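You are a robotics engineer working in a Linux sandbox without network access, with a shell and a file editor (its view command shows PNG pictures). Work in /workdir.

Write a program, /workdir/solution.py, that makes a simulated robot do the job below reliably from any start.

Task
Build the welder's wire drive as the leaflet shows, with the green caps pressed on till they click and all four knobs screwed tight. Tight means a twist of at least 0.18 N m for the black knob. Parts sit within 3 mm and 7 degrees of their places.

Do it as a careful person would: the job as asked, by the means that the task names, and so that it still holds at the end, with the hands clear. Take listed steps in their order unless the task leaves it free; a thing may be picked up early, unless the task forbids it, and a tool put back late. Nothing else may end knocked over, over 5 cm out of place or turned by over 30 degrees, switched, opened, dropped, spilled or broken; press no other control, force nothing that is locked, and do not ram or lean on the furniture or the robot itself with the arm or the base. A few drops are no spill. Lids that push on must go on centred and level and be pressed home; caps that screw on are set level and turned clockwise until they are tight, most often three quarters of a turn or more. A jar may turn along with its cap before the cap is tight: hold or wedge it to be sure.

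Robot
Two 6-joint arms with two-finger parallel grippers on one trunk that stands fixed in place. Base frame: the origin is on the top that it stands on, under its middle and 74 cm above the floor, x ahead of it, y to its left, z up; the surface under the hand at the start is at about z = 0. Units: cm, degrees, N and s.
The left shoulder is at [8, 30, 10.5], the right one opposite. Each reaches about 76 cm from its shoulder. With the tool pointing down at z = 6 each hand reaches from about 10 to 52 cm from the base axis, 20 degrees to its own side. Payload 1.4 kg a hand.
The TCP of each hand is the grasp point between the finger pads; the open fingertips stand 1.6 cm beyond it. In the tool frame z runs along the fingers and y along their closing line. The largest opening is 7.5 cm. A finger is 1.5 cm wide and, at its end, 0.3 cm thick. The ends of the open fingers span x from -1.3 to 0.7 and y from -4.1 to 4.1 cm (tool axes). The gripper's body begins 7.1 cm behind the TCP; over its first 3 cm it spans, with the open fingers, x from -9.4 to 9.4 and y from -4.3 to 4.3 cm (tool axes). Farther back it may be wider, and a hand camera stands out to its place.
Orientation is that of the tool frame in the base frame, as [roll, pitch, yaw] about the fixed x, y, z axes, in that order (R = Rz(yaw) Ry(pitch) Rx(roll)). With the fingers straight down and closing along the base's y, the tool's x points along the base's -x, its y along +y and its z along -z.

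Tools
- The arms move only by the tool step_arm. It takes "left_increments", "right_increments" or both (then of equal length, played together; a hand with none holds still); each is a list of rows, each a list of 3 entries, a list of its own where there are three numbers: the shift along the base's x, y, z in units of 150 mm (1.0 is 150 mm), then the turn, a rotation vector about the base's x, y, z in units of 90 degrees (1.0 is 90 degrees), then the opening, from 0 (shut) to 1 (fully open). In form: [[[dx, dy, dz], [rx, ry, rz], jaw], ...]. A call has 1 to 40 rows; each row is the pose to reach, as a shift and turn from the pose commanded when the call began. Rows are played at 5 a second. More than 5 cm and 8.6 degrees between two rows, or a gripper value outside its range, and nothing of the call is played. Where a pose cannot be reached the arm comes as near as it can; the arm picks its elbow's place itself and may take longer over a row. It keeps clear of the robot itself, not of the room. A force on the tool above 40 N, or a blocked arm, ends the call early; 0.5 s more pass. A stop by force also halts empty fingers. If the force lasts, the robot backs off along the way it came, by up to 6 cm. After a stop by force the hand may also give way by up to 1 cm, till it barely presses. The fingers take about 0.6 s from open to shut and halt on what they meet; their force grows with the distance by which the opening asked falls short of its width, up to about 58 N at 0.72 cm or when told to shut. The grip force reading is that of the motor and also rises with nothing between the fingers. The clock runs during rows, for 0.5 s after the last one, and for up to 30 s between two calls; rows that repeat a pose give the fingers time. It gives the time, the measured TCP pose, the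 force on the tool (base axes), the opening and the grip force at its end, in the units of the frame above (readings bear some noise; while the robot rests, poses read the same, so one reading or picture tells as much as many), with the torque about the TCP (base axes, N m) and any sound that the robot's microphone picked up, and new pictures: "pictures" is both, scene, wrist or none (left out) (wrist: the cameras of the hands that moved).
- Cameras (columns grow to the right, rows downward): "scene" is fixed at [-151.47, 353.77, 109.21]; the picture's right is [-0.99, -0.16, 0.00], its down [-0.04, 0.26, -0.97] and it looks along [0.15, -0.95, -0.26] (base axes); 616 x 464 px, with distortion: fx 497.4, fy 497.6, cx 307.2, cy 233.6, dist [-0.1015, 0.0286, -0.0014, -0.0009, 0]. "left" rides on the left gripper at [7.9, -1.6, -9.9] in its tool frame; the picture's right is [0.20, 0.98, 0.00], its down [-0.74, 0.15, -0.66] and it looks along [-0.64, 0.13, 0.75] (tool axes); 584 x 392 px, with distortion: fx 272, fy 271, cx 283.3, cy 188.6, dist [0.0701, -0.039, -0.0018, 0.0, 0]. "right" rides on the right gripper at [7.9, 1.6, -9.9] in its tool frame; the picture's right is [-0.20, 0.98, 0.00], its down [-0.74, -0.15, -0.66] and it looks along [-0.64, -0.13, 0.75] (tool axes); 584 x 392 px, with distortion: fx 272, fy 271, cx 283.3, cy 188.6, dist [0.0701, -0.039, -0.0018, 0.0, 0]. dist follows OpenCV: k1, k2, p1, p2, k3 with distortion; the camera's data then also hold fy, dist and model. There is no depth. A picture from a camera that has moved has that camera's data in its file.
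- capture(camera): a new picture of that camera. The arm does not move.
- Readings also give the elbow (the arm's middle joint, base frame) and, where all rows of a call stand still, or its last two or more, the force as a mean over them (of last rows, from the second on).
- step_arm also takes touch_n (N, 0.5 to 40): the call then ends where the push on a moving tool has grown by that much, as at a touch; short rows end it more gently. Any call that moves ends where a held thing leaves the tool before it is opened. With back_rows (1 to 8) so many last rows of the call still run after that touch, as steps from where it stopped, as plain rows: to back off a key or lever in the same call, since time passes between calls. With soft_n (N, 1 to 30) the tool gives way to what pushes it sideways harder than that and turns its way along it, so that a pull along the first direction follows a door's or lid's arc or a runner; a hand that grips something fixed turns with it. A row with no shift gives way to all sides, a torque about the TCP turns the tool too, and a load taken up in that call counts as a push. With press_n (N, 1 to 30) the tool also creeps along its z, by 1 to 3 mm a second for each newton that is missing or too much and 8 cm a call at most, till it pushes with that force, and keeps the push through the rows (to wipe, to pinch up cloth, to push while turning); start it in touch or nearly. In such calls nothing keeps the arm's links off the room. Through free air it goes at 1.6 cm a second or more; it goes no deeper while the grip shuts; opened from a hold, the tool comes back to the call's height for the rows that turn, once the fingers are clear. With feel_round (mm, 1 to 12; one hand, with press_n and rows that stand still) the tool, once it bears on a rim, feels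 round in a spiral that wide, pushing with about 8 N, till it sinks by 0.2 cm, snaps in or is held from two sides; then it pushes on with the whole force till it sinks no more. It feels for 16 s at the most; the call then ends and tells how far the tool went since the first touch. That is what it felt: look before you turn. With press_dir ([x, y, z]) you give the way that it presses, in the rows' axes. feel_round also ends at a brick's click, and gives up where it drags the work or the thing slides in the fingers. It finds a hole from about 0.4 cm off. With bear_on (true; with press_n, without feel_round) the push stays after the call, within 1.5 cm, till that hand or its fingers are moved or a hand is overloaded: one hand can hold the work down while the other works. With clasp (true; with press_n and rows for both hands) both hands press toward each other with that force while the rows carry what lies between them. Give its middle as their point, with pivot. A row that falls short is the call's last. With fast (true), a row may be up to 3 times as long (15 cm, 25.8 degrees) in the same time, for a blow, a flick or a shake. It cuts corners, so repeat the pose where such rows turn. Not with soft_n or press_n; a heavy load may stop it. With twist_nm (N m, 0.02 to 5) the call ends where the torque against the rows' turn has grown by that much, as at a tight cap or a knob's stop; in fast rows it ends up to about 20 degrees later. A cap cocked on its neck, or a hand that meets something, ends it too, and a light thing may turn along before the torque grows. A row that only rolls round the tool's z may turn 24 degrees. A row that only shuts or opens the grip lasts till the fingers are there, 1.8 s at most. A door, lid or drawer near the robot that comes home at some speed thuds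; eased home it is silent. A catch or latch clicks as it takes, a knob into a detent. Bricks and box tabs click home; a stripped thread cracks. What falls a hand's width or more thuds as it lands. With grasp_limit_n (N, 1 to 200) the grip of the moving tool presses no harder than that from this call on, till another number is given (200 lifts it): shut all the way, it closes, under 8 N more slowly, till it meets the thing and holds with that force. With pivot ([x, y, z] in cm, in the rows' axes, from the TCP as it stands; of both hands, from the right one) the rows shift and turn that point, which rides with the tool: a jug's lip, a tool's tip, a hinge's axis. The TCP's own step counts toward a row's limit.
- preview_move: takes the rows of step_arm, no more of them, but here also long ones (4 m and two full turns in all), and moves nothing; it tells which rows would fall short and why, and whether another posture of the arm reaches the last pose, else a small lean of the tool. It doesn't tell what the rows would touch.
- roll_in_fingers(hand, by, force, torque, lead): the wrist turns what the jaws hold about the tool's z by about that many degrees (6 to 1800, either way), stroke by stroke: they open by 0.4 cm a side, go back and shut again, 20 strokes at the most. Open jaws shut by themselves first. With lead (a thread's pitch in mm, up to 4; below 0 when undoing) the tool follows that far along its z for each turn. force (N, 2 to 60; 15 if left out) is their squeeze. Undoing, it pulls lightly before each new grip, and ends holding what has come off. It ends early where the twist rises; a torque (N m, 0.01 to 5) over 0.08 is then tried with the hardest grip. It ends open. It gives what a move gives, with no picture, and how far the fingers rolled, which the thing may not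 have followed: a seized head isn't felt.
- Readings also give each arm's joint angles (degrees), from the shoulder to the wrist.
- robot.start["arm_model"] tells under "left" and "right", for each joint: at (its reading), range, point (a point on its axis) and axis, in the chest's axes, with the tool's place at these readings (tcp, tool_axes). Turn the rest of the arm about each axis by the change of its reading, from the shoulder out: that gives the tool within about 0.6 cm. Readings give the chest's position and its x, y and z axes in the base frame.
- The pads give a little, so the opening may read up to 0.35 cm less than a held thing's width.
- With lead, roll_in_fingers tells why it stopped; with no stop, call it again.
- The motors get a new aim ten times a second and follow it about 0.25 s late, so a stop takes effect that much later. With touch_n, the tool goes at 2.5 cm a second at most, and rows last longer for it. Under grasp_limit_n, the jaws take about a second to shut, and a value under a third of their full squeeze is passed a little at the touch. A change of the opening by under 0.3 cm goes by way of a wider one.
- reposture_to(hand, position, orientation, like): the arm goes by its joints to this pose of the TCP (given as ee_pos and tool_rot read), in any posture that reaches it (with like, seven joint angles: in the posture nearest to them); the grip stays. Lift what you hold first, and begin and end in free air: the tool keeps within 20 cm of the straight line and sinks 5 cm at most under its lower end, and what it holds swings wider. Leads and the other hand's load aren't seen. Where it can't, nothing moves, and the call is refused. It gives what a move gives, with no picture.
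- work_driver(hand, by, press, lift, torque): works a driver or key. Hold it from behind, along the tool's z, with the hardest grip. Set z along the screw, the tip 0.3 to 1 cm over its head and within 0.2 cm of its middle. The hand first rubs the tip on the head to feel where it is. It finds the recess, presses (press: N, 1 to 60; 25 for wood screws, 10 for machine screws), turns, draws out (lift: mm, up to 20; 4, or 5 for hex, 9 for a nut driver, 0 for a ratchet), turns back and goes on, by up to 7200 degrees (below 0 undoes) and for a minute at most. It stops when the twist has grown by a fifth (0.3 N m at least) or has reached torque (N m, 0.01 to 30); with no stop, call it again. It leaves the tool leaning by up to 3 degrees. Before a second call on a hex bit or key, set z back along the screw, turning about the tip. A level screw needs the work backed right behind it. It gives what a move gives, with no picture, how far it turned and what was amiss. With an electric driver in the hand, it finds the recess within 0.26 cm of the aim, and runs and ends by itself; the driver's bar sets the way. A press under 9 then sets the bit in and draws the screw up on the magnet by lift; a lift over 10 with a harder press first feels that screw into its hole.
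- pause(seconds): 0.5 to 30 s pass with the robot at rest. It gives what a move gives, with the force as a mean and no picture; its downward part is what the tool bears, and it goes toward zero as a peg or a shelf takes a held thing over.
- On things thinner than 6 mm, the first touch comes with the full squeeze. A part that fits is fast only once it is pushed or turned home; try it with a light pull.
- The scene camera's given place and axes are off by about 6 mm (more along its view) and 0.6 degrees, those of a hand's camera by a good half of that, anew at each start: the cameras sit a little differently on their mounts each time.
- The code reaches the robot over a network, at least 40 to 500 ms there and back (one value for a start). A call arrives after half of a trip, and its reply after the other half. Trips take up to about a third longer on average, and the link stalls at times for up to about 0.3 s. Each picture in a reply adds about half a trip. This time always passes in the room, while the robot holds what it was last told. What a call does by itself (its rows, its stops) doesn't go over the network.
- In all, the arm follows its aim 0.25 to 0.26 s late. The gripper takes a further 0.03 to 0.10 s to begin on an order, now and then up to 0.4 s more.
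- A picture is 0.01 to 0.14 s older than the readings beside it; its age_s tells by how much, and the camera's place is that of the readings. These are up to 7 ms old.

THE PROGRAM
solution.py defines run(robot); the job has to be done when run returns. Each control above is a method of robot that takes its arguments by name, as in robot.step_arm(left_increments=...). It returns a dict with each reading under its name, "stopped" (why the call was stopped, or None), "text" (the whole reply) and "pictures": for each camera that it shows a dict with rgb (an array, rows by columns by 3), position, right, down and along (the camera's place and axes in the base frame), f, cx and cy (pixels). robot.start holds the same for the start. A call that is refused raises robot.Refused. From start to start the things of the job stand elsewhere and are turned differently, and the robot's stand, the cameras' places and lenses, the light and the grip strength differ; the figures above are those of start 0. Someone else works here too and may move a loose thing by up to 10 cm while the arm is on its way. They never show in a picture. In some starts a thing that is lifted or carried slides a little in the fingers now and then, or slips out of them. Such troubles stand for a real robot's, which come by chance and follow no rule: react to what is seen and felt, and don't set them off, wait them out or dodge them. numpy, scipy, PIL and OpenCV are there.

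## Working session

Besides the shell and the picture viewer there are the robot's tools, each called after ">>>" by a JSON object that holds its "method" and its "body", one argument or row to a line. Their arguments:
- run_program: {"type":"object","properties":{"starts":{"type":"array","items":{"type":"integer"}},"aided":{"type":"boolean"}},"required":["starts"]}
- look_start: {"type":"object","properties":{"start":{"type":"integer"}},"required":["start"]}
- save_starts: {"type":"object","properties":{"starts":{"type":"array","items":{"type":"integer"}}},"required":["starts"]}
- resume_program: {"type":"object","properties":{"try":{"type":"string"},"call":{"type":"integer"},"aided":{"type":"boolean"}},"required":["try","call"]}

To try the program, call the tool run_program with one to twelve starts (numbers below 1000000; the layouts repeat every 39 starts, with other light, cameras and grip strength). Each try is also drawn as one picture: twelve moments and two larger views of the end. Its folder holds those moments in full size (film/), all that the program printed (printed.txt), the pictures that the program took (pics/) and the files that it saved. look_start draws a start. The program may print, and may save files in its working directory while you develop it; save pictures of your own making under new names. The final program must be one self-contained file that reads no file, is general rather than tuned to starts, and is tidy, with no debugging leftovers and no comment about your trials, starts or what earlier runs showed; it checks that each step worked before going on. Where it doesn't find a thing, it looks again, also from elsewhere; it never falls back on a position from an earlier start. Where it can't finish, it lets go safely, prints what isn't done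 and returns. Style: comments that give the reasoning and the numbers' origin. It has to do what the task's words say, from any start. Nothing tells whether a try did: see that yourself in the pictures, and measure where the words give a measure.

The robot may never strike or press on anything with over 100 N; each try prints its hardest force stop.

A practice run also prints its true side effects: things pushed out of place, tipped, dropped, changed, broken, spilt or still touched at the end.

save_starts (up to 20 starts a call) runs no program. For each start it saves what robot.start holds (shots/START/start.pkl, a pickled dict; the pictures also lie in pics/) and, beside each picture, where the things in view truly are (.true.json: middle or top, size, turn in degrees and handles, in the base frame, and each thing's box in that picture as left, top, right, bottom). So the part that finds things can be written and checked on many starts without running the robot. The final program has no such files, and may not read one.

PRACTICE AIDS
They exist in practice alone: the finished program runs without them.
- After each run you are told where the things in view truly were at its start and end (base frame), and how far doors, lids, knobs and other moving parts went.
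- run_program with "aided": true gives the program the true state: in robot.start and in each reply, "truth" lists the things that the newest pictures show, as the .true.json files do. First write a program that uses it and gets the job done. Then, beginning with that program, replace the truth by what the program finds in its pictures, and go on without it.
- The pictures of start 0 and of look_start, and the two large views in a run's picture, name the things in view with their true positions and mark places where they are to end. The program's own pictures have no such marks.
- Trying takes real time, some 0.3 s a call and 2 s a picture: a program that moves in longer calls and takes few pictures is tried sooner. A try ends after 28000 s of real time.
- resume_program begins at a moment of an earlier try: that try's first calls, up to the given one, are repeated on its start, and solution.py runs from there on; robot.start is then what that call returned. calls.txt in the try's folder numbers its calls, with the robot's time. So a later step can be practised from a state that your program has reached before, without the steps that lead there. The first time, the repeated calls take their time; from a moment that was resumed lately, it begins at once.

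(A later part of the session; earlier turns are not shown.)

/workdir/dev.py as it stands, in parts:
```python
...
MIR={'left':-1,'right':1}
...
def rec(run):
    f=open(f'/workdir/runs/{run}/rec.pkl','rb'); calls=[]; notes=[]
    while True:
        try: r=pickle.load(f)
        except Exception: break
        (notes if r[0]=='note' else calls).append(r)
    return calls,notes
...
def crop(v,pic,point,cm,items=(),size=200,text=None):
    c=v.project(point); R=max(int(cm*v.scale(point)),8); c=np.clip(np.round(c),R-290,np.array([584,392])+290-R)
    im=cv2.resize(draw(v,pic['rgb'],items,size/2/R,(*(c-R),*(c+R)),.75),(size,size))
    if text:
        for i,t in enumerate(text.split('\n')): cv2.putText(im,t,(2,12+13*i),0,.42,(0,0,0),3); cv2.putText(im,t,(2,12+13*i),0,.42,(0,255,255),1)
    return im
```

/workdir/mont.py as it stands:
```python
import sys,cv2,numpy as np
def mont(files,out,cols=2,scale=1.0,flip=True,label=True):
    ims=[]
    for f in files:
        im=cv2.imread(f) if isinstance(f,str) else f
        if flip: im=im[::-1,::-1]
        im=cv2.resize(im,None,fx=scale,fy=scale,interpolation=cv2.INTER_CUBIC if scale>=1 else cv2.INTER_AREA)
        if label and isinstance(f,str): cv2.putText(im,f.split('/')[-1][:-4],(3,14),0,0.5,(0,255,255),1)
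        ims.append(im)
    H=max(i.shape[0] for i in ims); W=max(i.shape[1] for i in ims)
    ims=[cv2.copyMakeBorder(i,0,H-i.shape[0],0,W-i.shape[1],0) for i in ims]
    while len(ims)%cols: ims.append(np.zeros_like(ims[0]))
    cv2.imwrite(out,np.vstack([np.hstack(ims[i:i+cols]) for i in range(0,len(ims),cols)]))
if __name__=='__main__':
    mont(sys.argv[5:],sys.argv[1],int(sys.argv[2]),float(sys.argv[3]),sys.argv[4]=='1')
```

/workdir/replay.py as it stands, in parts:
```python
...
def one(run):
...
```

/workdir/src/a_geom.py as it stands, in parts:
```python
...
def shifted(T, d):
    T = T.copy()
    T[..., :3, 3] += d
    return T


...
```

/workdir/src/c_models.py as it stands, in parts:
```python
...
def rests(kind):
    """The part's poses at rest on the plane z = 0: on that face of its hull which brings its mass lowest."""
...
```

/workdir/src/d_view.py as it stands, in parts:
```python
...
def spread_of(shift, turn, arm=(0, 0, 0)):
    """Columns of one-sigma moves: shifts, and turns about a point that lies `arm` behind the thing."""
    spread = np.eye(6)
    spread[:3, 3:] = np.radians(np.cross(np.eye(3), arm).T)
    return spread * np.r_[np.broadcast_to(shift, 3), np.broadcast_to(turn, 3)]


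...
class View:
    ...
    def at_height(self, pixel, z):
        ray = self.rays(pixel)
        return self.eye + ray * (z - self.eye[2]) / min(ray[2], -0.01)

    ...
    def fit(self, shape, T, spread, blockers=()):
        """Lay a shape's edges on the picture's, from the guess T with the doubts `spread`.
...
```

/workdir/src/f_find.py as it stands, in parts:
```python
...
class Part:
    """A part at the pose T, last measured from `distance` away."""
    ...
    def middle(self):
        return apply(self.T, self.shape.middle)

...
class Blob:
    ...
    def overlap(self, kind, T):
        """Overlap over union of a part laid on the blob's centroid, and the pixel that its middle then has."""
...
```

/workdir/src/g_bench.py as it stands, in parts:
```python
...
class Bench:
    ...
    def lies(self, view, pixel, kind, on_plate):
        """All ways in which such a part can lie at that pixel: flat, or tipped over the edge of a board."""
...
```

>>> {"method": "run_program", "body": {
  "starts": [0,1,2,4,5,6,7,8,9,23],
  "aided": true
}}

```text
start 0: the program ran to its end; ended at 316 s after 113 calls; force stops 1, the hardest at 40 N; side effects: none; picture: runs/011_start0/film.png
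truly, at the start (base frame, cm): blue pressure arm middle [8.9, 44.4, 1.7], turned -110.0 degrees; yellow wire guide middle [40.8, 56.1, 1.4], turned 104.0 degrees; blue pressure arm middle [44.6, -23.5, 1.7], turned 12.0 degrees; brass pinion middle [29.0, 51.7, 1.9], turned -30.0 degrees; black knob middle [49.2, 55.6, 0.9], turned -47.0 degrees; drive parts board middle [34.5, 40.0, 0.5], turned -90.0 degrees; red tape gun middle [50.9, -35.0, 2.9], turned 0.0 degrees; wire drive body middle [33.5, 15.0, 4.9], turned -90.0 degrees; drive parts board middle [33.8, -9.3, 0.5], turned -91.0 degrees; leaflet middle [62.9, 9.6, 13.3], turned -91.0 degrees; contact tip box middle [53.5, 70.0, 1.4], turned -90.0 degrees; fixture plate middle [33.5, 15.0, -27.0], turned -90.0 degrees
truly, at the end (base frame, cm): blue pressure arm middle [8.9, 44.4, 1.7], turned -110.0 degrees; blue pressure arm middle [44.6, -23.5, 1.7], turned 12.0 degrees; red tensioner middle [49.8, 0.8, 1.0], turned -170.0 degrees; brass pinion middle [29.0, 51.7, 1.9], turned -30.0 degrees; red tape gun middle [50.9, -35.0, 2.9], turned 0.0 degrees; drive parts board middle [33.8, -9.3, 0.5], turned -91.0 degrees; wire drive body middle [33.5, 15.0, 4.9], turned -90.0 degrees; drive parts board middle [34.5, 40.0, 0.5], turned -90.0 degrees
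truly, parts that move: brown carton back bottom flap turns from 90 (shut) to 0 (open) degrees: 0 at the start, 0 to 0 on the way, 0 at the end

start 1: the program ran to its end; ended at 326 s after 113 calls; force stops 0; side effects: none; picture: runs/011_start1/film.png
truly, at the start (base frame, cm): white drive gear middle [17.1, 44.1, 0.6], turned 146.0 degrees; grooved steel roller middle [43.7, 46.7, 0.6], turned -70.0 degrees; blue pressure arm middle [29.1, 43.0, 2.2], turned -85.0 degrees; red tensioner middle [32.7, 28.9, 1.9], turned -5.0 degrees; black pressure roller middle [34.8, 46.5, 0.6], turned 143.0 degrees; yellow wire guide middle [50.7, 29.9, 0.6], turned 87.0 degrees; white drive gear middle [30.3, 19.7, 1.5], turned -81.0 degrees; grooved steel roller middle [32.8, -23.7, 1.5], turned 18.0 degrees; red tensioner middle [44.4, -34.8, 1.0], turned 113.0 degrees; yellow wire guide middle [51.6, -33.5, 1.4], turned 177.0 degrees; brass pinion middle [46.4, 10.3, 1.2], turned 179.0 degrees; green axle cap middle [39.6, 21.5, 1.6], turned -122.0 degrees; black knob middle [50.9, 36.9, 1.3], turned -88.0 degrees; black knob middle [47.7, 4.1, 0.9], turned -48.0 degrees; green axle cap middle [32.6, -30.9, 1.6], turned 165.0 degrees; black knob middle [39.8, -18.8, 1.8], turned 116.0 degrees
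truly, at the end (base frame, cm): white drive gear middle [17.1, 44.1, 0.6], turned 146.0 degrees; blue pressure arm middle [29.1, 43.0, 2.2], turned -85.0 degrees; white drive gear middle [30.3, 19.7, 1.5], turned -81.0 degrees; black knob middle [50.9, 36.9, 1.3], turned -88.0 degrees; drive parts board middle [34.5, 30.0, 0.5], turned -90.0 degrees; contact tip box middle [53.5, 60.0, 1.4], turned -90.0 degrees; gas nozzle box middle [61.5, 60.0, 1.8], turned -90.0 degrees; drive roller box middle [69.5, 60.0, 1.6], turned -90.0 degrees; leaflet middle [61.7, -1.1, 13.3], turned -90.0 degrees; wire drive body middle [33.5, 5.0, 4.9], turned -90.0 degrees; drive parts board middle [34.5, -20.0, 0.5], turned -90.0 degrees
truly, parts that move: brown carton back top flap turns from 90 (shut) to 0 (open) degrees: 0 at the start, 0 to 0 on the way, 0 at the end; brown carton back wall turns from 90 (shut) to 0 (open) degrees: 178 at the start, 178 to 178 on the way, 178 at the end

start 2: the program ran to its end; ended at 81 s after 32 calls; force stops 0; side effects: none; picture: runs/011_start2/film.png
truly, at the start (base frame, cm): white drive gear middle [17.4, -11.5, 0.6], turned -53.0 degrees; grooved steel roller middle [49.2, 6.4, 0.6], turned 134.0 degrees; blue pressure arm middle [47.9, -14.9, 2.6], turned -70.0 degrees; yellow wire guide middle [39.7, -12.3, 2.3], turned -14.0 degrees; white drive gear middle [17.1, -28.2, 0.6], turned -51.0 degrees; grooved steel roller middle [51.7, -71.3, 0.6], turned 163.0 degrees; yellow wire guide middle [48.6, -46.4, 0.6], turned -19.0 degrees; brass pinion middle [48.1, -5.9, 2.1], turned -36.0 degrees; black knob middle [48.6, -26.2, 0.9], turned -103.0 degrees; wire drive body middle [33.5, -35.0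, 4.9], turned -90.0 degrees; contact tip box middle [53.5, 20.0, 1.4], turned -90.0 degrees; orange spatter blanket middle [24.5, 38.9, 2.3], its own corners [[22.6, 40.0, 0.1], [19.7, 25.6, 2.7], [24.0, 37.9, 6.7], [31.9, 54.5, 0.6]], 24% lying open; leaflet middle [62.5, -35.0, 13.3], turned -90.0 degrees; drive parts board middle [34.5, -10.0, 0.5], turned -90.0 degrees; gas nozzle box middle [61.5, 20.0, 1.8], turned -90.0 degrees; blanket weight middle [32.4, 58.5, 2.3], turned -90.0 degrees
truly, at the end (base frame, cm): white drive gear middle [17.4, -11.5, 0.6], turned -53.0 degrees; blue pressure arm middle [47.9, -14.9, 2.6], turned -70.0 degrees; white drive gear middle [17.1, -28.2, 0.6], turned -51.0 degrees; grooved steel roller middle [51.7, -71.3, 0.6], turned 163.0 degrees; yellow wire guide middle [48.6, -46.4, 0.6], turned -19.0 degrees; brass pinion middle [48.1, -5.9, 2.1], turned -36.0 degrees; green axle cap middle [23.5, -14.6, 1.6], turned 105.0 degrees; black knob middle [48.6, -26.2, 0.9], turned -103.0 degrees; black knob middle [18.1, -41.9, 0.9], turned 21.0 degrees; wire drive body middle [33.5, -35.0, 4.9], turned -90.0 degrees; drive parts board middle [34.5, -10.0, 0.5], turned -90.0 degrees; drive parts board middle [34.5, -60.0, 0.5], turned -90.0 degrees; leaflet middle [62.5, -35.0, 13.3], turned -90.0 degrees
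EXC

start 4: the program ran to its end; ended at 70 s after 26 calls; force stops 0; side effects: none; picture: runs/011_start4/film.png
truly, at the start (base frame, cm): white drive gear middle [28.9, -8.7, 1.5], turned 82.0 degrees; white drive gear middle [29.6, -74.9, 0.6], turned 146.0 degrees; grooved steel roller middle [31.1, -64.0, 1.5], turned -145.0 degrees; blue pressure arm middle [23.4, -51.1, 2.6], turned 163.0 degrees; black pressure roller middle [45.2, -71.8, 1.1], turned 177.0 degrees; yellow wire guide middle [38.6, -73.6, 1.4], turned -129.0 degrees; brass pinion middle [47.5, 2.0, 1.8], turned 95.0 degrees; orange middle guide middle [46.1, -61.9, 2.3], turned -174.0 degrees; black knob middle [49.2, -29.6, 0.9], turned -178.0 degrees; green axle cap middle [45.4, -67.0, 1.6], turned 173.0 degrees; black knob middle [23.0, -76.3, 0.9], turned -17.0 degrees; drive parts board middle [34.6, -60.0, 0.5], turned -87.0 degrees; contact tip box middle [53.5, 20.0, 1.4], turned -90.0 degrees; orange spatter blanket middle [24.5, 38.9, 2.3], its own corners [[22.6, 40.0, 0.1], [19.7, 25.6, 2.7], [24.0, 37.9, 6.7], [31.9, 54.5, 0.6]], 24% lying open; gas nozzle box middle [61.5, 20.0, 1.8], turned -90.0 degrees; wire drive body middle [33.5, -35.0, 4.9], turned -90.0 degrees
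truly, at the end (base frame, cm): white drive gear middle [28.9, -8.7, 1.5], turned 82.0 degrees; red tensioner middle [37.8, -8.4, 1.9], turned 165.0 degrees; grooved steel roller middle [31.1, -64.0, 1.5], turned -145.0 degrees; blue pressure arm middle [23.4, -51.1, 2.6], turned 163.0 degrees; black pressure roller middle [45.2, -71.8, 1.1], turned 177.0 degrees; yellow wire guide middle [38.6, -73.6, 1.4], turned -129.0 degrees; orange middle guide middle [46.1, -61.9, 2.3], turned -174.0 degrees; green axle cap middle [16.5, -31.8, 0.7], turned 174.0 degrees; black knob middle [49.2, -29.6, 0.9], turned -178.0 degrees; green axle cap middle [45.4, -67.0, 1.6], turned 173.0 degrees; black knob middle [49.3, -49.8, 1.0], turned 151.0 degrees; wire drive body middle [33.5, -35.0, 4.9], turned -90.0 degrees; drive parts board middle [34.5, -10.0, 0.5], turned -90.0 degrees; drive parts board middle [34.6, -60.0, 0.5], turned -87.0 degrees; leaflet middle [62.9, -34.2, 13.3], turned -91.0 degrees
EXC

start 5: the program ran to its end; ended at 73 s after 26 calls; force stops 0; side effects: none; picture: runs/011_start5/film.png
truly, at the start (base frame, cm): white drive gear middle [41.4, -19.5, 1.5], turned -179.0 degrees; blue pressure arm middle [15.8, 5.6, 1.7], turned 130.0 degrees; yellow wire guide middle [18.8, -41.3, 1.4], turned 29.0 degrees; white drive gear middle [17.5, -28.4, 0.6], turned 167.0 degrees; grooved steel roller middle [22.6, -75.2, 0.6], turned 120.0 degrees; blue pressure arm middle [46.6, -57.1, 2.6], turned 148.0 degrees; red tensioner middle [49.8, -67.3, 1.4], turned -55.0 degrees; yellow wire guide middle [21.7, -65.0, 2.3], turned -135.0 degrees; brass pinion middle [33.1, -1.5, 2.1], turned -83.0 degrees; orange middle guide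 middle [21.9, -50.9, 2.3], turned -113.0 degrees; black knob middle [47.8, -29.6, 0.9], turned -177.0 degrees; green axle cap middle [31.1, -46.2, 0.7], turned -174.0 degrees; black knob middle [47.0, -74.3, 0.9], turned -98.0 degrees; black knob middle [23.8, -58.2, 1.8], turned -177.0 degrees; drive parts board middle [34.5, -60.0, 0.5], turned -90.0 degrees; contact tip box middle [53.5, 20.0, 1.4], turned -90.0 degrees
truly, at the end (base frame, cm): white drive gear middle [41.4, -19.5, 1.5], turned -179.0 degrees; blue pressure arm middle [15.8, 5.6, 1.7], turned 130.0 degrees; red tensioner middle [32.2, -20.1, 1.9], turned -11.0 degrees; black pressure roller middle [10.9, -15.4, 0.6], turned -53.0 degrees; yellow wire guide middle [18.8, -41.3, 1.4], turned 29.0 degrees; white drive gear middle [17.5, -28.4, 0.6], turned 167.0 degrees; grooved steel roller middle [22.6, -75.2, 0.6], turned 120.0 degrees; blue pressure arm middle [46.6, -57.1, 2.6], turned 148.0 degrees; red tensioner middle [49.8, -67.3, 1.4], turned -55.0 degrees; black pressure roller middle [11.7, -55.0, 0.6], turned 46.0 degrees; yellow wire guide middle [21.7, -65.0, 2.3], turned -135.0 degrees; orange middle guide middle [21.9, -50.9, 2.3], turned -113.0 degrees; black knob middle [47.0, -74.3, 0.9], turned -98.0 degrees; black knob middle [23.8, -58.2, 1.8], turned -177.0 degrees; wire drive body middle [33.5, -35.0, 4.9], turned -90.0 degrees; drive parts board middle [34.5, -10.0, 0.5], turned -90.0 degrees
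EXC

start 6: the program ran to its end; ended at 307 s after 113 calls; force stops 0; side effects: none; picture: runs/011_start6/film.png
truly, at the start (base frame, cm): white drive gear middle [32.3, 25.1, 1.5], turned -127.0 degrees; grooved steel roller middle [34.0, 46.6, 0.6], turned 93.0 degrees; blue pressure arm middle [52.3, 28.6, 1.7], turned 37.0 degrees; red tensioner middle [16.3, 40.0, 1.0], turned -36.0 degrees; yellow wire guide middle [39.0, 34.3, 2.3], turned 118.0 degrees; grooved steel roller middle [38.6, -22.5, 1.5], turned 101.0 degrees; blue pressure arm middle [46.6, -16.2, 2.6], turned 76.0 degrees; black pressure roller middle [54.1, -26.9, 0.6], turned 49.0 degrees; brass pinion middle [57.0, 43.4, 1.2], turned 26.0 degrees; orange middle guide middle [47.4, 3.1, 1.4], turned -117.0 degrees; green axle cap middle [46.3, -28.3, 1.6], turned -90.0 degrees; black knob middle [44.8, -35.1, 0.9], turned -148.0 degrees; drive parts board middle [34.5, 30.0, 0.5], turned -90.0 degrees; drive parts board middle [34.5, -20.0, 0.5], turned -90.0 degrees; red tape gun middle [50.9, -45.0, 2.9], turned 0.0 degrees; wire drive body middle [33.5, 5.0, 4.9], turned -90.0 degrees
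truly, at the end (base frame, cm): white drive gear middle [32.3, 25.1, 1.5], turned -127.0 degrees; grooved steel roller middle [34.0, 46.6, 0.6], turned 93.0 degrees; blue pressure arm middle [52.3, 28.6, 1.7], turned 37.0 degrees; red tensioner middle [16.3, 40.0, 1.0], turned -36.0 degrees; brass pinion middle [57.0, 43.4, 1.2], turned 26.0 degrees; green axle cap middle [23.5, 45.8, 0.7], turned 103.0 degrees; black knob middle [17.1, 9.8, 0.9], turned 38.0 degrees; wire drive body middle [33.5, 5.0, 4.9], turned -90.0 degrees; drive parts board middle [34.5, 30.0, 0.5], turned -90.0 degrees; push-on nozzle middle [29.5, 28.0, -22.5], turned -90.0 degrees
truly, parts that move: brown carton left top flap turns from 90 (shut) to 0 (open) degrees: 0 at the start, 0 to 0 on the way, 0 at the end; brown carton left wall turns from 90 (shut) to 0 (open) degrees: 2 at the start, 2 to 2 on the way, 2 at the end

start 7: the program ran to its end; ended at 301 s after 106 calls; force stops 0; side effects: none; picture: runs/011_start7/film.png
truly, at the start (base frame, cm): grooved steel roller middle [31.0, 37.4, 0.6], turned -123.0 degrees; blue pressure arm middle [42.3, 11.1, 2.6], turned -107.0 degrees; red tensioner middle [21.8, 36.4, 1.0], turned 103.0 degrees; black pressure roller middle [35.6, 21.7, 1.5], turned -161.0 degrees; white drive gear middle [37.6, -30.4, 1.5], turned 83.0 degrees; grooved steel roller middle [19.7, -30.7, 1.3], turned 148.0 degrees; blue pressure arm middle [29.6, -39.4, 2.6], turned -77.0 degrees; red tensioner middle [42.1, -45.2, 1.0], turned 108.0 degrees; black pressure roller middle [29.1, -46.8, 0.6], turned -99.0 degrees; brass pinion middle [39.8, 30.5, 2.1], turned -13.0 degrees; orange middle guide middle [49.4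, -23.6, 0.6], turned 94.0 degrees; black knob middle [34.6, -36.1, 1.8], turned 73.0 degrees; drive parts board middle [34.1, -29.1, 0.5], turned -89.0 degrees; drive parts board middle [34.5, 20.0, 0.5], turned -90.0 degrees; contact tip box middle [53.5, 50.0, 1.4], turned -90.0 degrees; wire drive body middle [33.5, -5.0, 4.9], turned -90.0 degrees
truly, at the end (base frame, cm): white drive gear middle [28.0, 11.9, 1.5], turned 178.0 degrees; grooved steel roller middle [31.0, 37.4, 0.6], turned -123.0 degrees; blue pressure arm middle [42.3, 11.1, 2.6], turned -107.0 degrees; red tensioner middle [21.8, 36.4, 1.0], turned 103.0 degrees; yellow wire guide middle [10.2, -8.1, 1.4], turned -146.0 degrees; white drive gear middle [37.6, -30.4, 1.5], turned 83.0 degrees; grooved steel roller middle [19.7, -30.7, 1.3], turned 148.0 degrees; blue pressure arm middle [29.6, -39.4, 2.6], turned -77.0 degrees; red tensioner middle [42.1, -45.2, 1.0], turned 108.0 degrees; black pressure roller middle [29.1, -46.8, 0.6], turned -99.0 degrees; brass pinion middle [39.8, 30.5, 2.1], turned -13.0 degrees; orange middle guide middle [49.4, -23.6, 0.6], turned 94.0 degrees; green axle cap middle [13.2, 1.5, 0.7], turned 84.0 degrees; black knob middle [12.0, 18.0, 0.9], turned 97.0 degrees; black knob middle [19.5, 14.7, 1.0], turned -100.0 degrees; green axle cap middle [51.8, -42.3, 0.7], turned 176.0 degrees
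truly, parts that move: brown carton back top flap turns from 90 (shut) to 0 (open) degrees: 0 at the start, 0 to 0 on the way, 0 at the end; brown carton back wall turns from 90 (shut) to 0 (open) degrees: 178 at the start, 178 to 178 on the way, 178 at the end

start 8: the program ran to its end; ended at 301 s after 105 calls; force stops 0; side effects: none; picture: runs/011_start8/film.png
truly, at the start (base frame, cm): white drive gear middle [28.6, 18.9, 1.5], turned -164.0 degrees; grooved steel roller middle [39.3, 15.0, 1.5], turned 39.0 degrees; blue pressure arm middle [18.1, 39.2, 1.7], turned 101.0 degrees; black pressure roller middle [40.5, 40.7, 0.6], turned 135.0 degrees; yellow wire guide middle [30.7, 39.9, 1.4], turned 169.0 degrees; white drive gear middle [51.7, -39.2, 0.6], turned -8.0 degrees; grooved steel roller middle [47.2, -15.1, 1.5], turned -89.0 degrees; brass pinion middle [37.2, 32.1, 2.1], turned 116.0 degrees; orange middle guide middle [41.9, -37.4, 0.6], turned 179.0 degrees; green axle cap middle [47.6, 14.1, 1.6], turned 14.0 degrees; green axle cap middle [46.2, -6.6, 0.7], turned 97.0 degrees; drive parts board middle [34.5, 25.0, 0.5], turned -90.0 degrees; drive parts board middle [34.5, -25.0, 0.5], turned -90.0 degrees; red tape gun middle [50.9, -50.0, 2.9], turned 0.0 degrees; contact tip box middle [53.5, 55.0, 1.4], turned -90.0 degrees; wire drive body middle [33.5, 0.0, 4.9], turned -90.0 degrees
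truly, at the end (base frame, cm): white drive gear middle [28.6, 18.9, 1.5], turned -164.0 degrees; blue pressure arm middle [18.1, 39.2, 1.7], turned 101.0 degrees; black pressure roller middle [40.5, 40.7, 0.6], turned 135.0 degrees; yellow wire guide middle [30.7, 39.9, 1.4], turned 169.0 degrees; brass pinion middle [37.2, 32.1, 2.1], turned 116.0 degrees; drive parts board middle [34.5, 25.0, 0.5], turned -90.0 degrees; wire drive body middle [33.5, 0.0, 4.9], turned -90.0 degrees; contact tip box middle [53.5, 55.0, 1.4], turned -90.0 degrees; gas nozzle box middle [61.5, 55.0, 1.8], turned -90.0 degrees; drive parts board middle [34.5, -25.0, 0.5], turned -90.0 degrees; orange spatter blanket middle [24.5, 73.9, 2.3], its own corners [[22.6, 75.0, 0.1], [19.7, 60.6, 2.7], [24.0, 72.9, 6.7], [31.9, 89.5, 0.6]], 24% lying open

start 9: the program ran to its end; ended at 275 s after 105 calls; force stops 0; side effects: none; picture: runs/011_start9/film.png
truly, at the start (base frame, cm): blue pressure arm middle [41.6, 16.2, 2.6], turned 34.0 degrees; red tensioner middle [46.0, -5.5, 1.0], turned -14.0 degrees; yellow wire guide middle [51.9, 12.1, 1.4], turned -52.0 degrees; grooved steel roller middle [40.6, -46.9, 1.5], turned 97.0 degrees; blue pressure arm middle [43.4, -31.7, 2.6], turned -54.0 degrees; red tensioner middle [52.0, -45.5, 1.0], turned -21.0 degrees; orange middle guide middle [39.8, -53.6, 1.4], turned 77.0 degrees; black knob middle [49.2, 27.2, 0.9], turned -48.0 degrees; drive parts board middle [34.5, -40.0, 0.5], turned -90.0 degrees; wire drive body middle [33.5, -15.0, 4.9], turned -90.0 degrees; contact tip box middle [53.5, 40.0, 1.4], turned -90.0 degrees; drive parts board middle [34.5, 10.0, 0.5], turned -90.0 degrees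; leaflet middle [61.8, -16.0, 13.3], turned -87.0 degrees; gas nozzle box middle [61.5, 40.0, 1.8], turned -90.0 degrees; drive roller box middle [69.5, 40.0, 1.6], turned -90.0 degrees; orange spatter blanket middle [24.5, 58.9, 2.3], its own corners [[22.6, 60.0, 0.1], [19.7, 45.6, 2.7], [24.0, 57.9, 6.7], [31.9, 74.5, 0.6]], 24% lying open
truly, at the end (base frame, cm): blue pressure arm middle [41.6, 16.2, 2.6], turned 34.0 degrees; white drive gear middle [18.7, -19.6, 0.6], turned -27.0 degrees; yellow wire guide middle [17.4, -40.1, 1.4], turned 96.0 degrees; wire drive body middle [33.5, -15.0, 4.9], turned -90.0 degrees; drive parts board middle [34.5, -40.0, 0.5], turned -90.0 degrees; drive parts board middle [34.5, 10.0, 0.5], turned -90.0 degrees
truly, parts that move: brown carton back bottom flap turns from 90 (shut) to 0 (open) degrees: 0 at the start, 0 to 0 on the way, 0 at the end; brown carton back wall turns from 90 (shut) to 0 (open) degrees: 178 at the start, 178 to 178 on the way, 178 at the end; brown carton back top flap turns from 90 (shut) to 0 (open) degrees: 0 at the start, 0 to 0 on the way, 0 at the end

start 23: the program ran to its end; ended at 83 s after 30 calls; force stops 0; side effects: none; picture: runs/011_start23/film.png
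truly, at the start (base frame, cm): red tensioner middle [32.0, -26.7, 1.9], turned 69.0 degrees; blue pressure arm middle [58.5, -72.1, 1.7], turned -123.0 degrees; black knob middle [48.2, -37.0, 0.9], turned -169.0 degrees; black knob middle [47.0, -25.8, 1.8], turned 174.0 degrees; black knob middle [47.8, -53.1, 0.9], turned -131.0 degrees; drive parts board middle [34.5, -20.0, 0.5], turned -90.0 degrees; orange spatter blanket middle [24.5, 28.9, 2.3], its own corners [[22.6, 30.0, 0.1], [19.7, 15.6, 2.7], [24.0, 27.9, 6.7], [31.9, 44.5, 0.6]], 24% lying open; wire drive body middle [33.5, -45.0, 4.9], turned -90.0 degrees; blanket weight middle [32.4, 48.5, 2.3], turned -90.0 degrees; leaflet middle [61.6, -43.1, 13.3], turned -89.0 degrees; contact tip box middle [53.5, 10.0, 1.4], turned -90.0 degrees; red blanket tray middle [58.0, 45.0, 1.5], turned -90.0 degrees; blanket weight middle [25.1, 49.3, 2.3], turned -90.0 degrees; blanket weight middle [17.9, 48.5, 2.3], turned -90.0 degrees; gas nozzle box middle [61.5, 10.0, 1.8], turned -90.0 degrees; weight rack middle [21.5, 57.5, 0.9], turned -90.0 degrees
truly, at the end (base frame, cm): grooved steel roller middle [24.9, -29.8, 1.5], turned -88.0 degrees; red tensioner middle [32.0, -26.7, 1.9], turned 69.0 degrees; yellow wire guide middle [19.4, -44.3, 1.4], turned -86.0 degrees; white drive gear middle [27.8, -75.3, 1.5], turned -78.0 degrees; grooved steel roller middle [50.3, -80.9, 1.0], turned 66.0 degrees; blue pressure arm middle [58.5, -72.1, 1.7], turned -123.0 degrees; red tensioner middle [28.3, -62.6, 1.9], turned -107.0 degrees; black pressure roller middle [36.5, -85.0, 0.6], turned -170.0 degrees; yellow wire guide middle [22.0, -74.3, 2.3], turned 119.0 degrees; orange middle guide middle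 [15.7, -55.1, 1.4], turned -8.0 degrees; black knob middle [48.2, -37.0, 0.9], turned -169.0 degrees; green axle cap middle [34.9, -70.4, 1.6], turned -50.0 degrees; black knob middle [6.2, -76.3, 0.9], turned -118.0 degrees; black knob middle [47.8, -53.1, 0.9], turned -131.0 degrees; wire drive body middle [33.5, -45.0, 4.9], turned -90.0 degrees; drive parts board middle [34.5, -20.0, 0.5], turned -90.0 degrees
EXC
```

```bash
cd /workdir; for d in runs/011*; do echo $d; head -n -2 $d/log.txt | cut -c1-220 | tail -7; done; rm -f pics/m.png;  python replay.py '011*'
```

```text
runs/011_start0
103 292s c27    >> None | stops so far: 1, the hardest at 40 N
105 300s c28    >> None | stops so far: 1, the hardest at 40 N
107 305s c28    >> None | stops so far: 1, the hardest at 40 N
109 308s c28    >> None | stops so far: 1, the hardest at 40 N
111 312s c29    >> None | stops so far: 1, the hardest at 40 N
112 315s c29    >> None | stops so far: 1, the hardest at 40 N
113 315s c29 ['left', 'right'] ['pinion', 'steel'] 20 47
runs/011_start1
113 325s c34 ['right', 'left'] ['arm'] 19 45
runs/011_start2
        norm((option[0] - q) * [1, 1, 1, 1, 1, 0.3]) for q in tried))[0])
        ^^^^^^^^^^^^^^^^^^^^^^^^^^^^^^^^^^^^^^^^^^^^^^^^^^^^^^^^^^^^^^^^^
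  File "solution.py", line 1193, in travel
    raise Trouble(f"the {arm.name} arm was stopped on its way: {self.link.reply['stopped']}")
<run_path>.Trouble: the left arm was stopped on its way: None

32 81s c11 ['right'] ['pinion', 'arm', 'tensioner', 'orange', 'steel', 'roller', 'cap', 'knob'] 7 15
runs/011_start23
        norm((option[0] - q) * [1, 1, 1, 1, 1, 0.3]) for q in tried))[0])
        ^^^^^^^^^^^^^^^^^^^^^^^^^^^^^^^^^^^^^^^^^^^^^^^^^^^^^^^^^^^^^^^^^
  File "solution.py", line 1193, in travel
    raise Trouble(f"the {arm.name} arm was stopped on its way: {self.link.reply['stopped']}")
<run_path>.Trouble: the left arm was stopped on its way: None

30 83s c10 ['right'] ['pinion', 'gear', 'arm', 'tensioner', 'yellow', 'steel', 'roller', 'cap', 'knob'] 7 14
runs/011_start4
        norm((option[0] - q) * [1, 1, 1, 1, 1, 0.3]) for q in tried))[0])
        ^^^^^^^^^^^^^^^^^^^^^^^^^^^^^^^^^^^^^^^^^^^^^^^^^^^^^^^^^^^^^^^^^
  File "solution.py", line 1193, in travel
    raise Trouble(f"the {arm.name} arm was stopped on its way: {self.link.reply['stopped']}")
<run_path>.Trouble: the left arm was stopped on its way: None

26 70s c8 ['right'] ['pinion', 'gear', 'arm', 'tensioner', 'yellow', 'orange', 'steel', 'roller', 'knob'] 7 12
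runs/011_start5
        norm((option[0] - q) * [1, 1, 1, 1, 1, 0.3]) for q in tried))[0])
        ^^^^^^^^^^^^^^^^^^^^^^^^^^^^^^^^^^^^^^^^^^^^^^^^^^^^^^^^^^^^^^^^^
  File "solution.py", line 1193, in travel
    raise Trouble(f"the {arm.name} arm was stopped on its way: {self.link.reply['stopped']}")
<run_path>.Trouble: the left arm was stopped on its way: None

26 73s c9 ['right'] ['pinion', 'gear', 'arm', 'tensioner', 'yellow', 'steel', 'roller', 'cap', 'knob'] 5 12
runs/011_start6
113 307s c34 ['left', 'right'] ['knob'] 20 48
runs/011_start7
106 301s c36 ['right', 'left'] [] 21 45
runs/011_start8
105 301s c31 ['right', 'left'] ['yellow'] 18 45
runs/011_start9
105 275s c35 ['right', 'left'] ['pinion', 'arm'] 19 44
011_start0 20 views 36 cpu 13 err 0.3 1.9 s [1.33 1.38 1.41 1.48] wrong:orange wrong:steel wrong:pinion wrong:arm
011_start1 20 views 36 cpu 14 err 0.5 1.8 s [1.34 1.38 1.46 1.59] wrong:orange wrong:pinion wrong:arm miss:arm
011_start2 18 views 3 cpu 2 err 0.4 1.4 s [1.28 1.53 1.62 1.62] wrong:pinion wrong:cap miss:steel miss:arm miss:steel miss:knob miss:arm miss:tensioner miss:cap miss:roller miss:tensioner miss:knob miss:knob
011_start4 19 views 4 cpu 2 err 0.3 1.3 s [1.5  1.52 1.79 1.96] wrong:cap wrong:yellow miss:gear miss:arm miss:roller miss:pinion miss:orange miss:knob miss:tensioner miss:knob miss:yellow miss:knob miss:arm miss:roller
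011_start5 17 views 3 cpu 1 err 0.4 1.4 s [1.27 1.54 1.81 2.01] wrong:gear wrong:orange miss:arm miss:yellow miss:steel miss:arm miss:tensioner miss:yellow miss:pinion miss:cap miss:knob miss:knob miss:steel miss:roller
011_start7 20 views 35 cpu 14 err 0.4 1.0 s [1.3  1.44 1.45 1.47] wrong:yellow wrong:pinion wrong:arm false:steel
011_start6 20 views 36 cpu 15 err 0.4 1.7 s [1.28 1.33 1.4  1.47] wrong:yellow wrong:tensioner wrong:knob wrong:pinion wrong:tensioner false:steel wrong:arm miss:roller
011_start8 20 views 36 cpu 13 err 0.3 1.0 s [1.26 1.46 1.58 1.6 ] false:arm wrong:pinion miss:arm miss:yellow miss:yellow
011_start9 20 views 36 cpu 15 err 0.3 1.1 s [1.36 1.41 1.63 1.63] wrong:pinion false:arm miss:arm miss:arm
011_start23 20 views 5 cpu 2 err 0.3 0.8 s [1.66 1.68 1.7  1.76] miss:arm miss:knob miss:knob miss:arm miss:steel miss:tensioner miss:cap miss:cap miss:gear miss:yellow miss:roller miss:knob miss:pinion
```

View /workdir/pics/m.png

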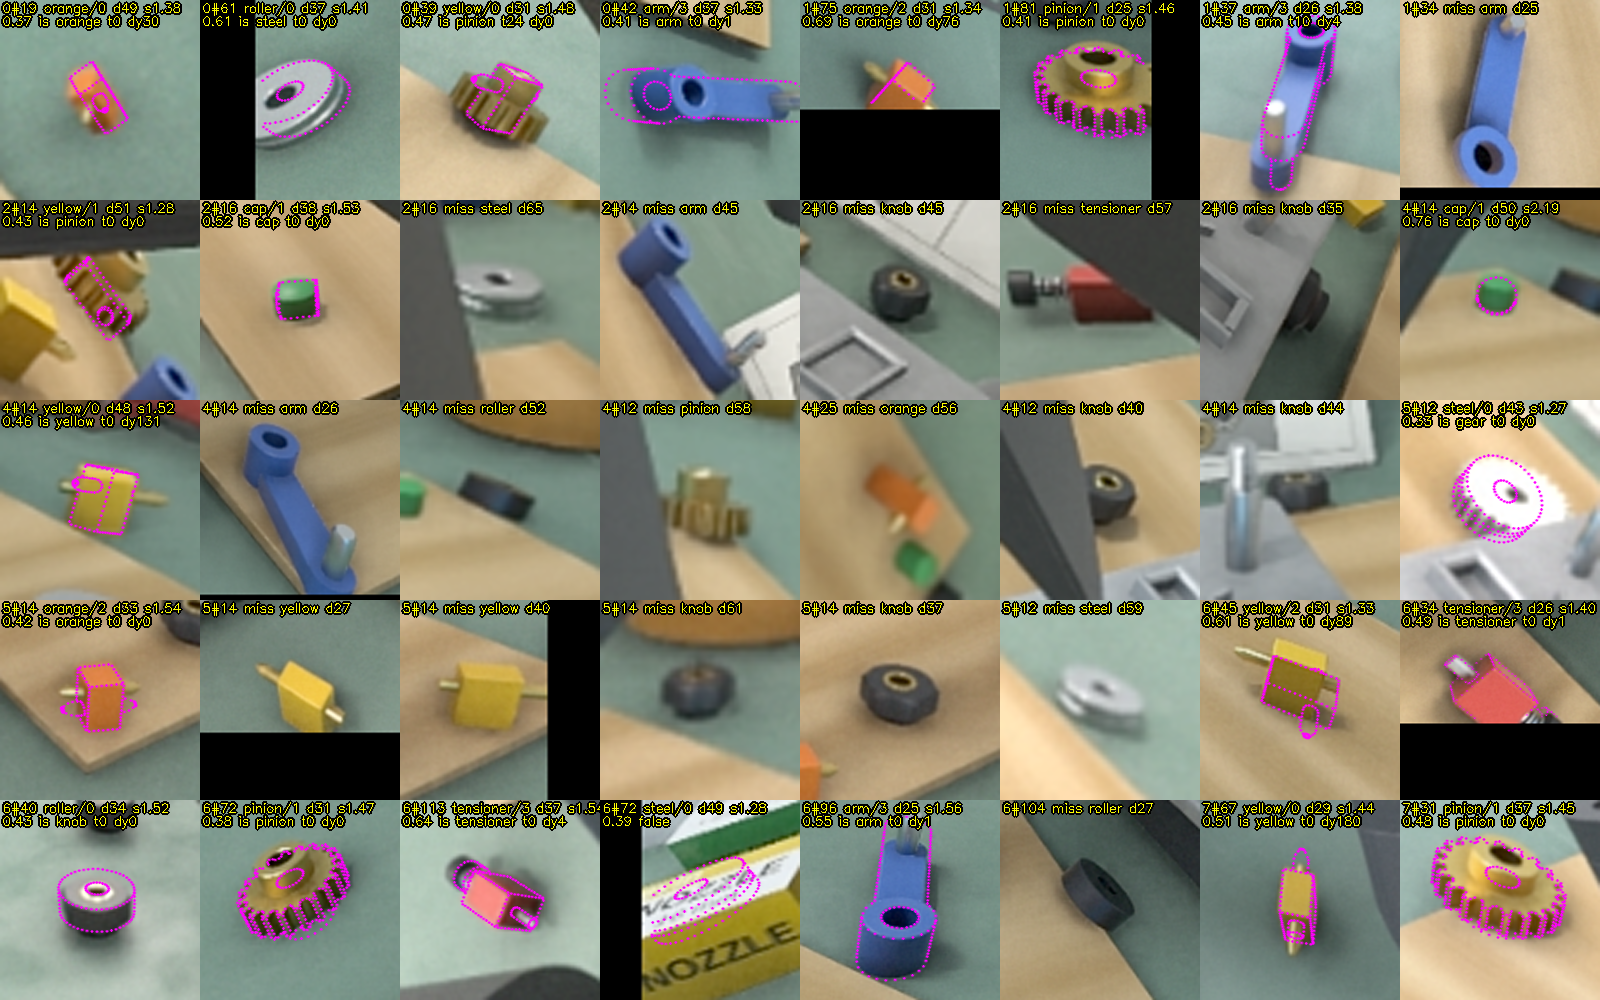

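```bash
cd /workdir && head -2 runs/011_start0/log.txt | cut -c1-400; for s in 2 4 23; do head -1 runs/011_start$s/log.txt | cut -c1-300; done; python - <<'EOF'
import replay,dev
from dev import *
print(rests('arm')[0],rests('pinion')[0])
calls,notes=rec('011_start0')
for i,c in enumerate(calls):
    if c[2].get('stopped'):
        for d in calls[i-4:i+1]:
            if d[0]!='capture': print(list(d[1]),[(d[2][h+'_ee_pos'],d[2][h+'_joint angles'],d[2][h+'_wrist_force']) for h in MIR if h+'_increments' in d[1]])
calls,notes=rec('011_start2'); d=calls[-1][2]; print(d['left_ee_pos'],d['left_joint angles'],d['right_joint angles'])
EOF
```

```text
95 270s c25    >> stopped in row 15 (right hand): the force on the tool passed its limit at 40 N (the readings are from after the stop); the commanded pose is now the measured one | stops so far: 1, the hardest at 40 N | stopped in row 15 (right hand): the force on the tool passed its limit at 40 N (the readings are from after the stop); the commanded pose is now the measured one
96 272s c25    >> None | stops so far: 1, the hardest at 40 N
32 81s c11    >> None | left hand out of reach, approached as far as the arm can: row 4 (row 4: the arm would meet the other arm; short by 0.7 cm and 5.0 degrees)
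26 70s c8    >> None | left hand out of reach, approached as far as the arm can: row 7 (row 7: the arm would meet the other arm; short by 0.9 cm and 2.0 degrees)
30 83s c10    >> None | left hand out of reach, approached as far as the arm can: row 31 (row 31: the arm would meet the other arm; short by 0.4 cm and 3.0 degrees)
[[ 1.   0.   0.  -2.6]
 [ 0.   1.   0.   0. ]
 [ 0.   0.   1.  -0. ]
 [ 0.   0.   0.   1. ]] [[ 1.  0.  0.  0.]
 [ 0.  1.  0.  0.]
 [ 0.  0.  1. -0.]
 [ 0.  0.  0.  1.]]
['left_increments'] [([48.74, 12.11, 15.42], [14.7, 31.9, 0.0, 60.2, 64.1, 70.0, 11.0], [-2.1, 0.6, -1.3])]
['left_increments'] [([34.09, 30.12, 41.93], [-0.9, -28.6, 0.0, 83.9, 50.1, 88.8, -0.2], [0.9, -0.5, 0.7])]
['right_increments'] [([23.21, -36.57, 17.0], [-28.8, -32.2, 0.0, 118.3, 71.1, 91.3, 41.3], [-0.4, 1.8, 0.3])]
[21.43, -31.17, 19.14] [74.6, 43.9, 0.0, 46.1, 42.7, 100.2, 94.2] [0.2, -29.1, 0.0, 84.3, 49.7, 90.1, -0.3]
```

```bash
cd /workdir && rm -f pics/m.png; python - <<'EOF'
import replay,dev
from dev import *
old=Bench.identify; ims=[]
def idf(self,arm,blob,kinds,known,op):
    r=old(self,arm,blob,kinds,known,op); v=blob.view
    if 'arm' in kinds and len(ims)<6:
        for s,px,T in sorted([(*blob.overlap('arm',T),T) for T in self.lies(v,blob.pixel,'arm',op) if T[2,2]>.8],key=lambda g:-g[0])[:1]:
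            p=Part('arm',T); T=shifted(T,v.at_height(px,p.middle[2])-p.middle); M=v.fit(p.shape,T,spread_of(.5,10)); print(op,s,T[:3,2],T[:3,3],M.support,M.T[:3,2],M.T[:3,3])
            ims.append(crop(v,{'rgb':v.rgb},p.middle,8,[(p.shape,T,[],(255,0,255))],size=243)); ims.append(cv2.resize((blob.layers*255).astype('uint8')[::-1,::-1],(243,243)))
    return r
Bench.identify=idf
replay.one('011_start4'); cv2.imwrite('pics/m.png',np.hstack(ims[:4]+[cv2.imread('runs/011_start0/map.png')]))
EOF
```

```text
False 0.4001206798215471 [-0.11  0.14  0.98] [ 27.6  -53.41   0.96] 0.6510948732004737 [0.01 0.02 1.  ] [ 27.82 -52.7    0.54]
False 0.3934831976059248 [-0.11  0.14  0.98] [ 27.58 -53.4    0.96] 0.6511480214147007 [0.01 0.02 1.  ] [ 27.82 -52.7    0.55]
False 0.39625111263005675 [-0.11  0.14  0.98] [ 27.58 -53.41   0.96] 0.6511399576506628 [0.01 0.02 1.  ] [ 27.82 -52.7    0.54]
011_start4 19 views 4 cpu 2 err 0.3 1.3 s [1.5  1.52 1.79 1.96] wrong:cap wrong:yellow miss:gear miss:arm miss:roller miss:pinion miss:orange miss:knob miss:tensioner miss:knob miss:yellow miss:knob miss:arm miss:roller
```

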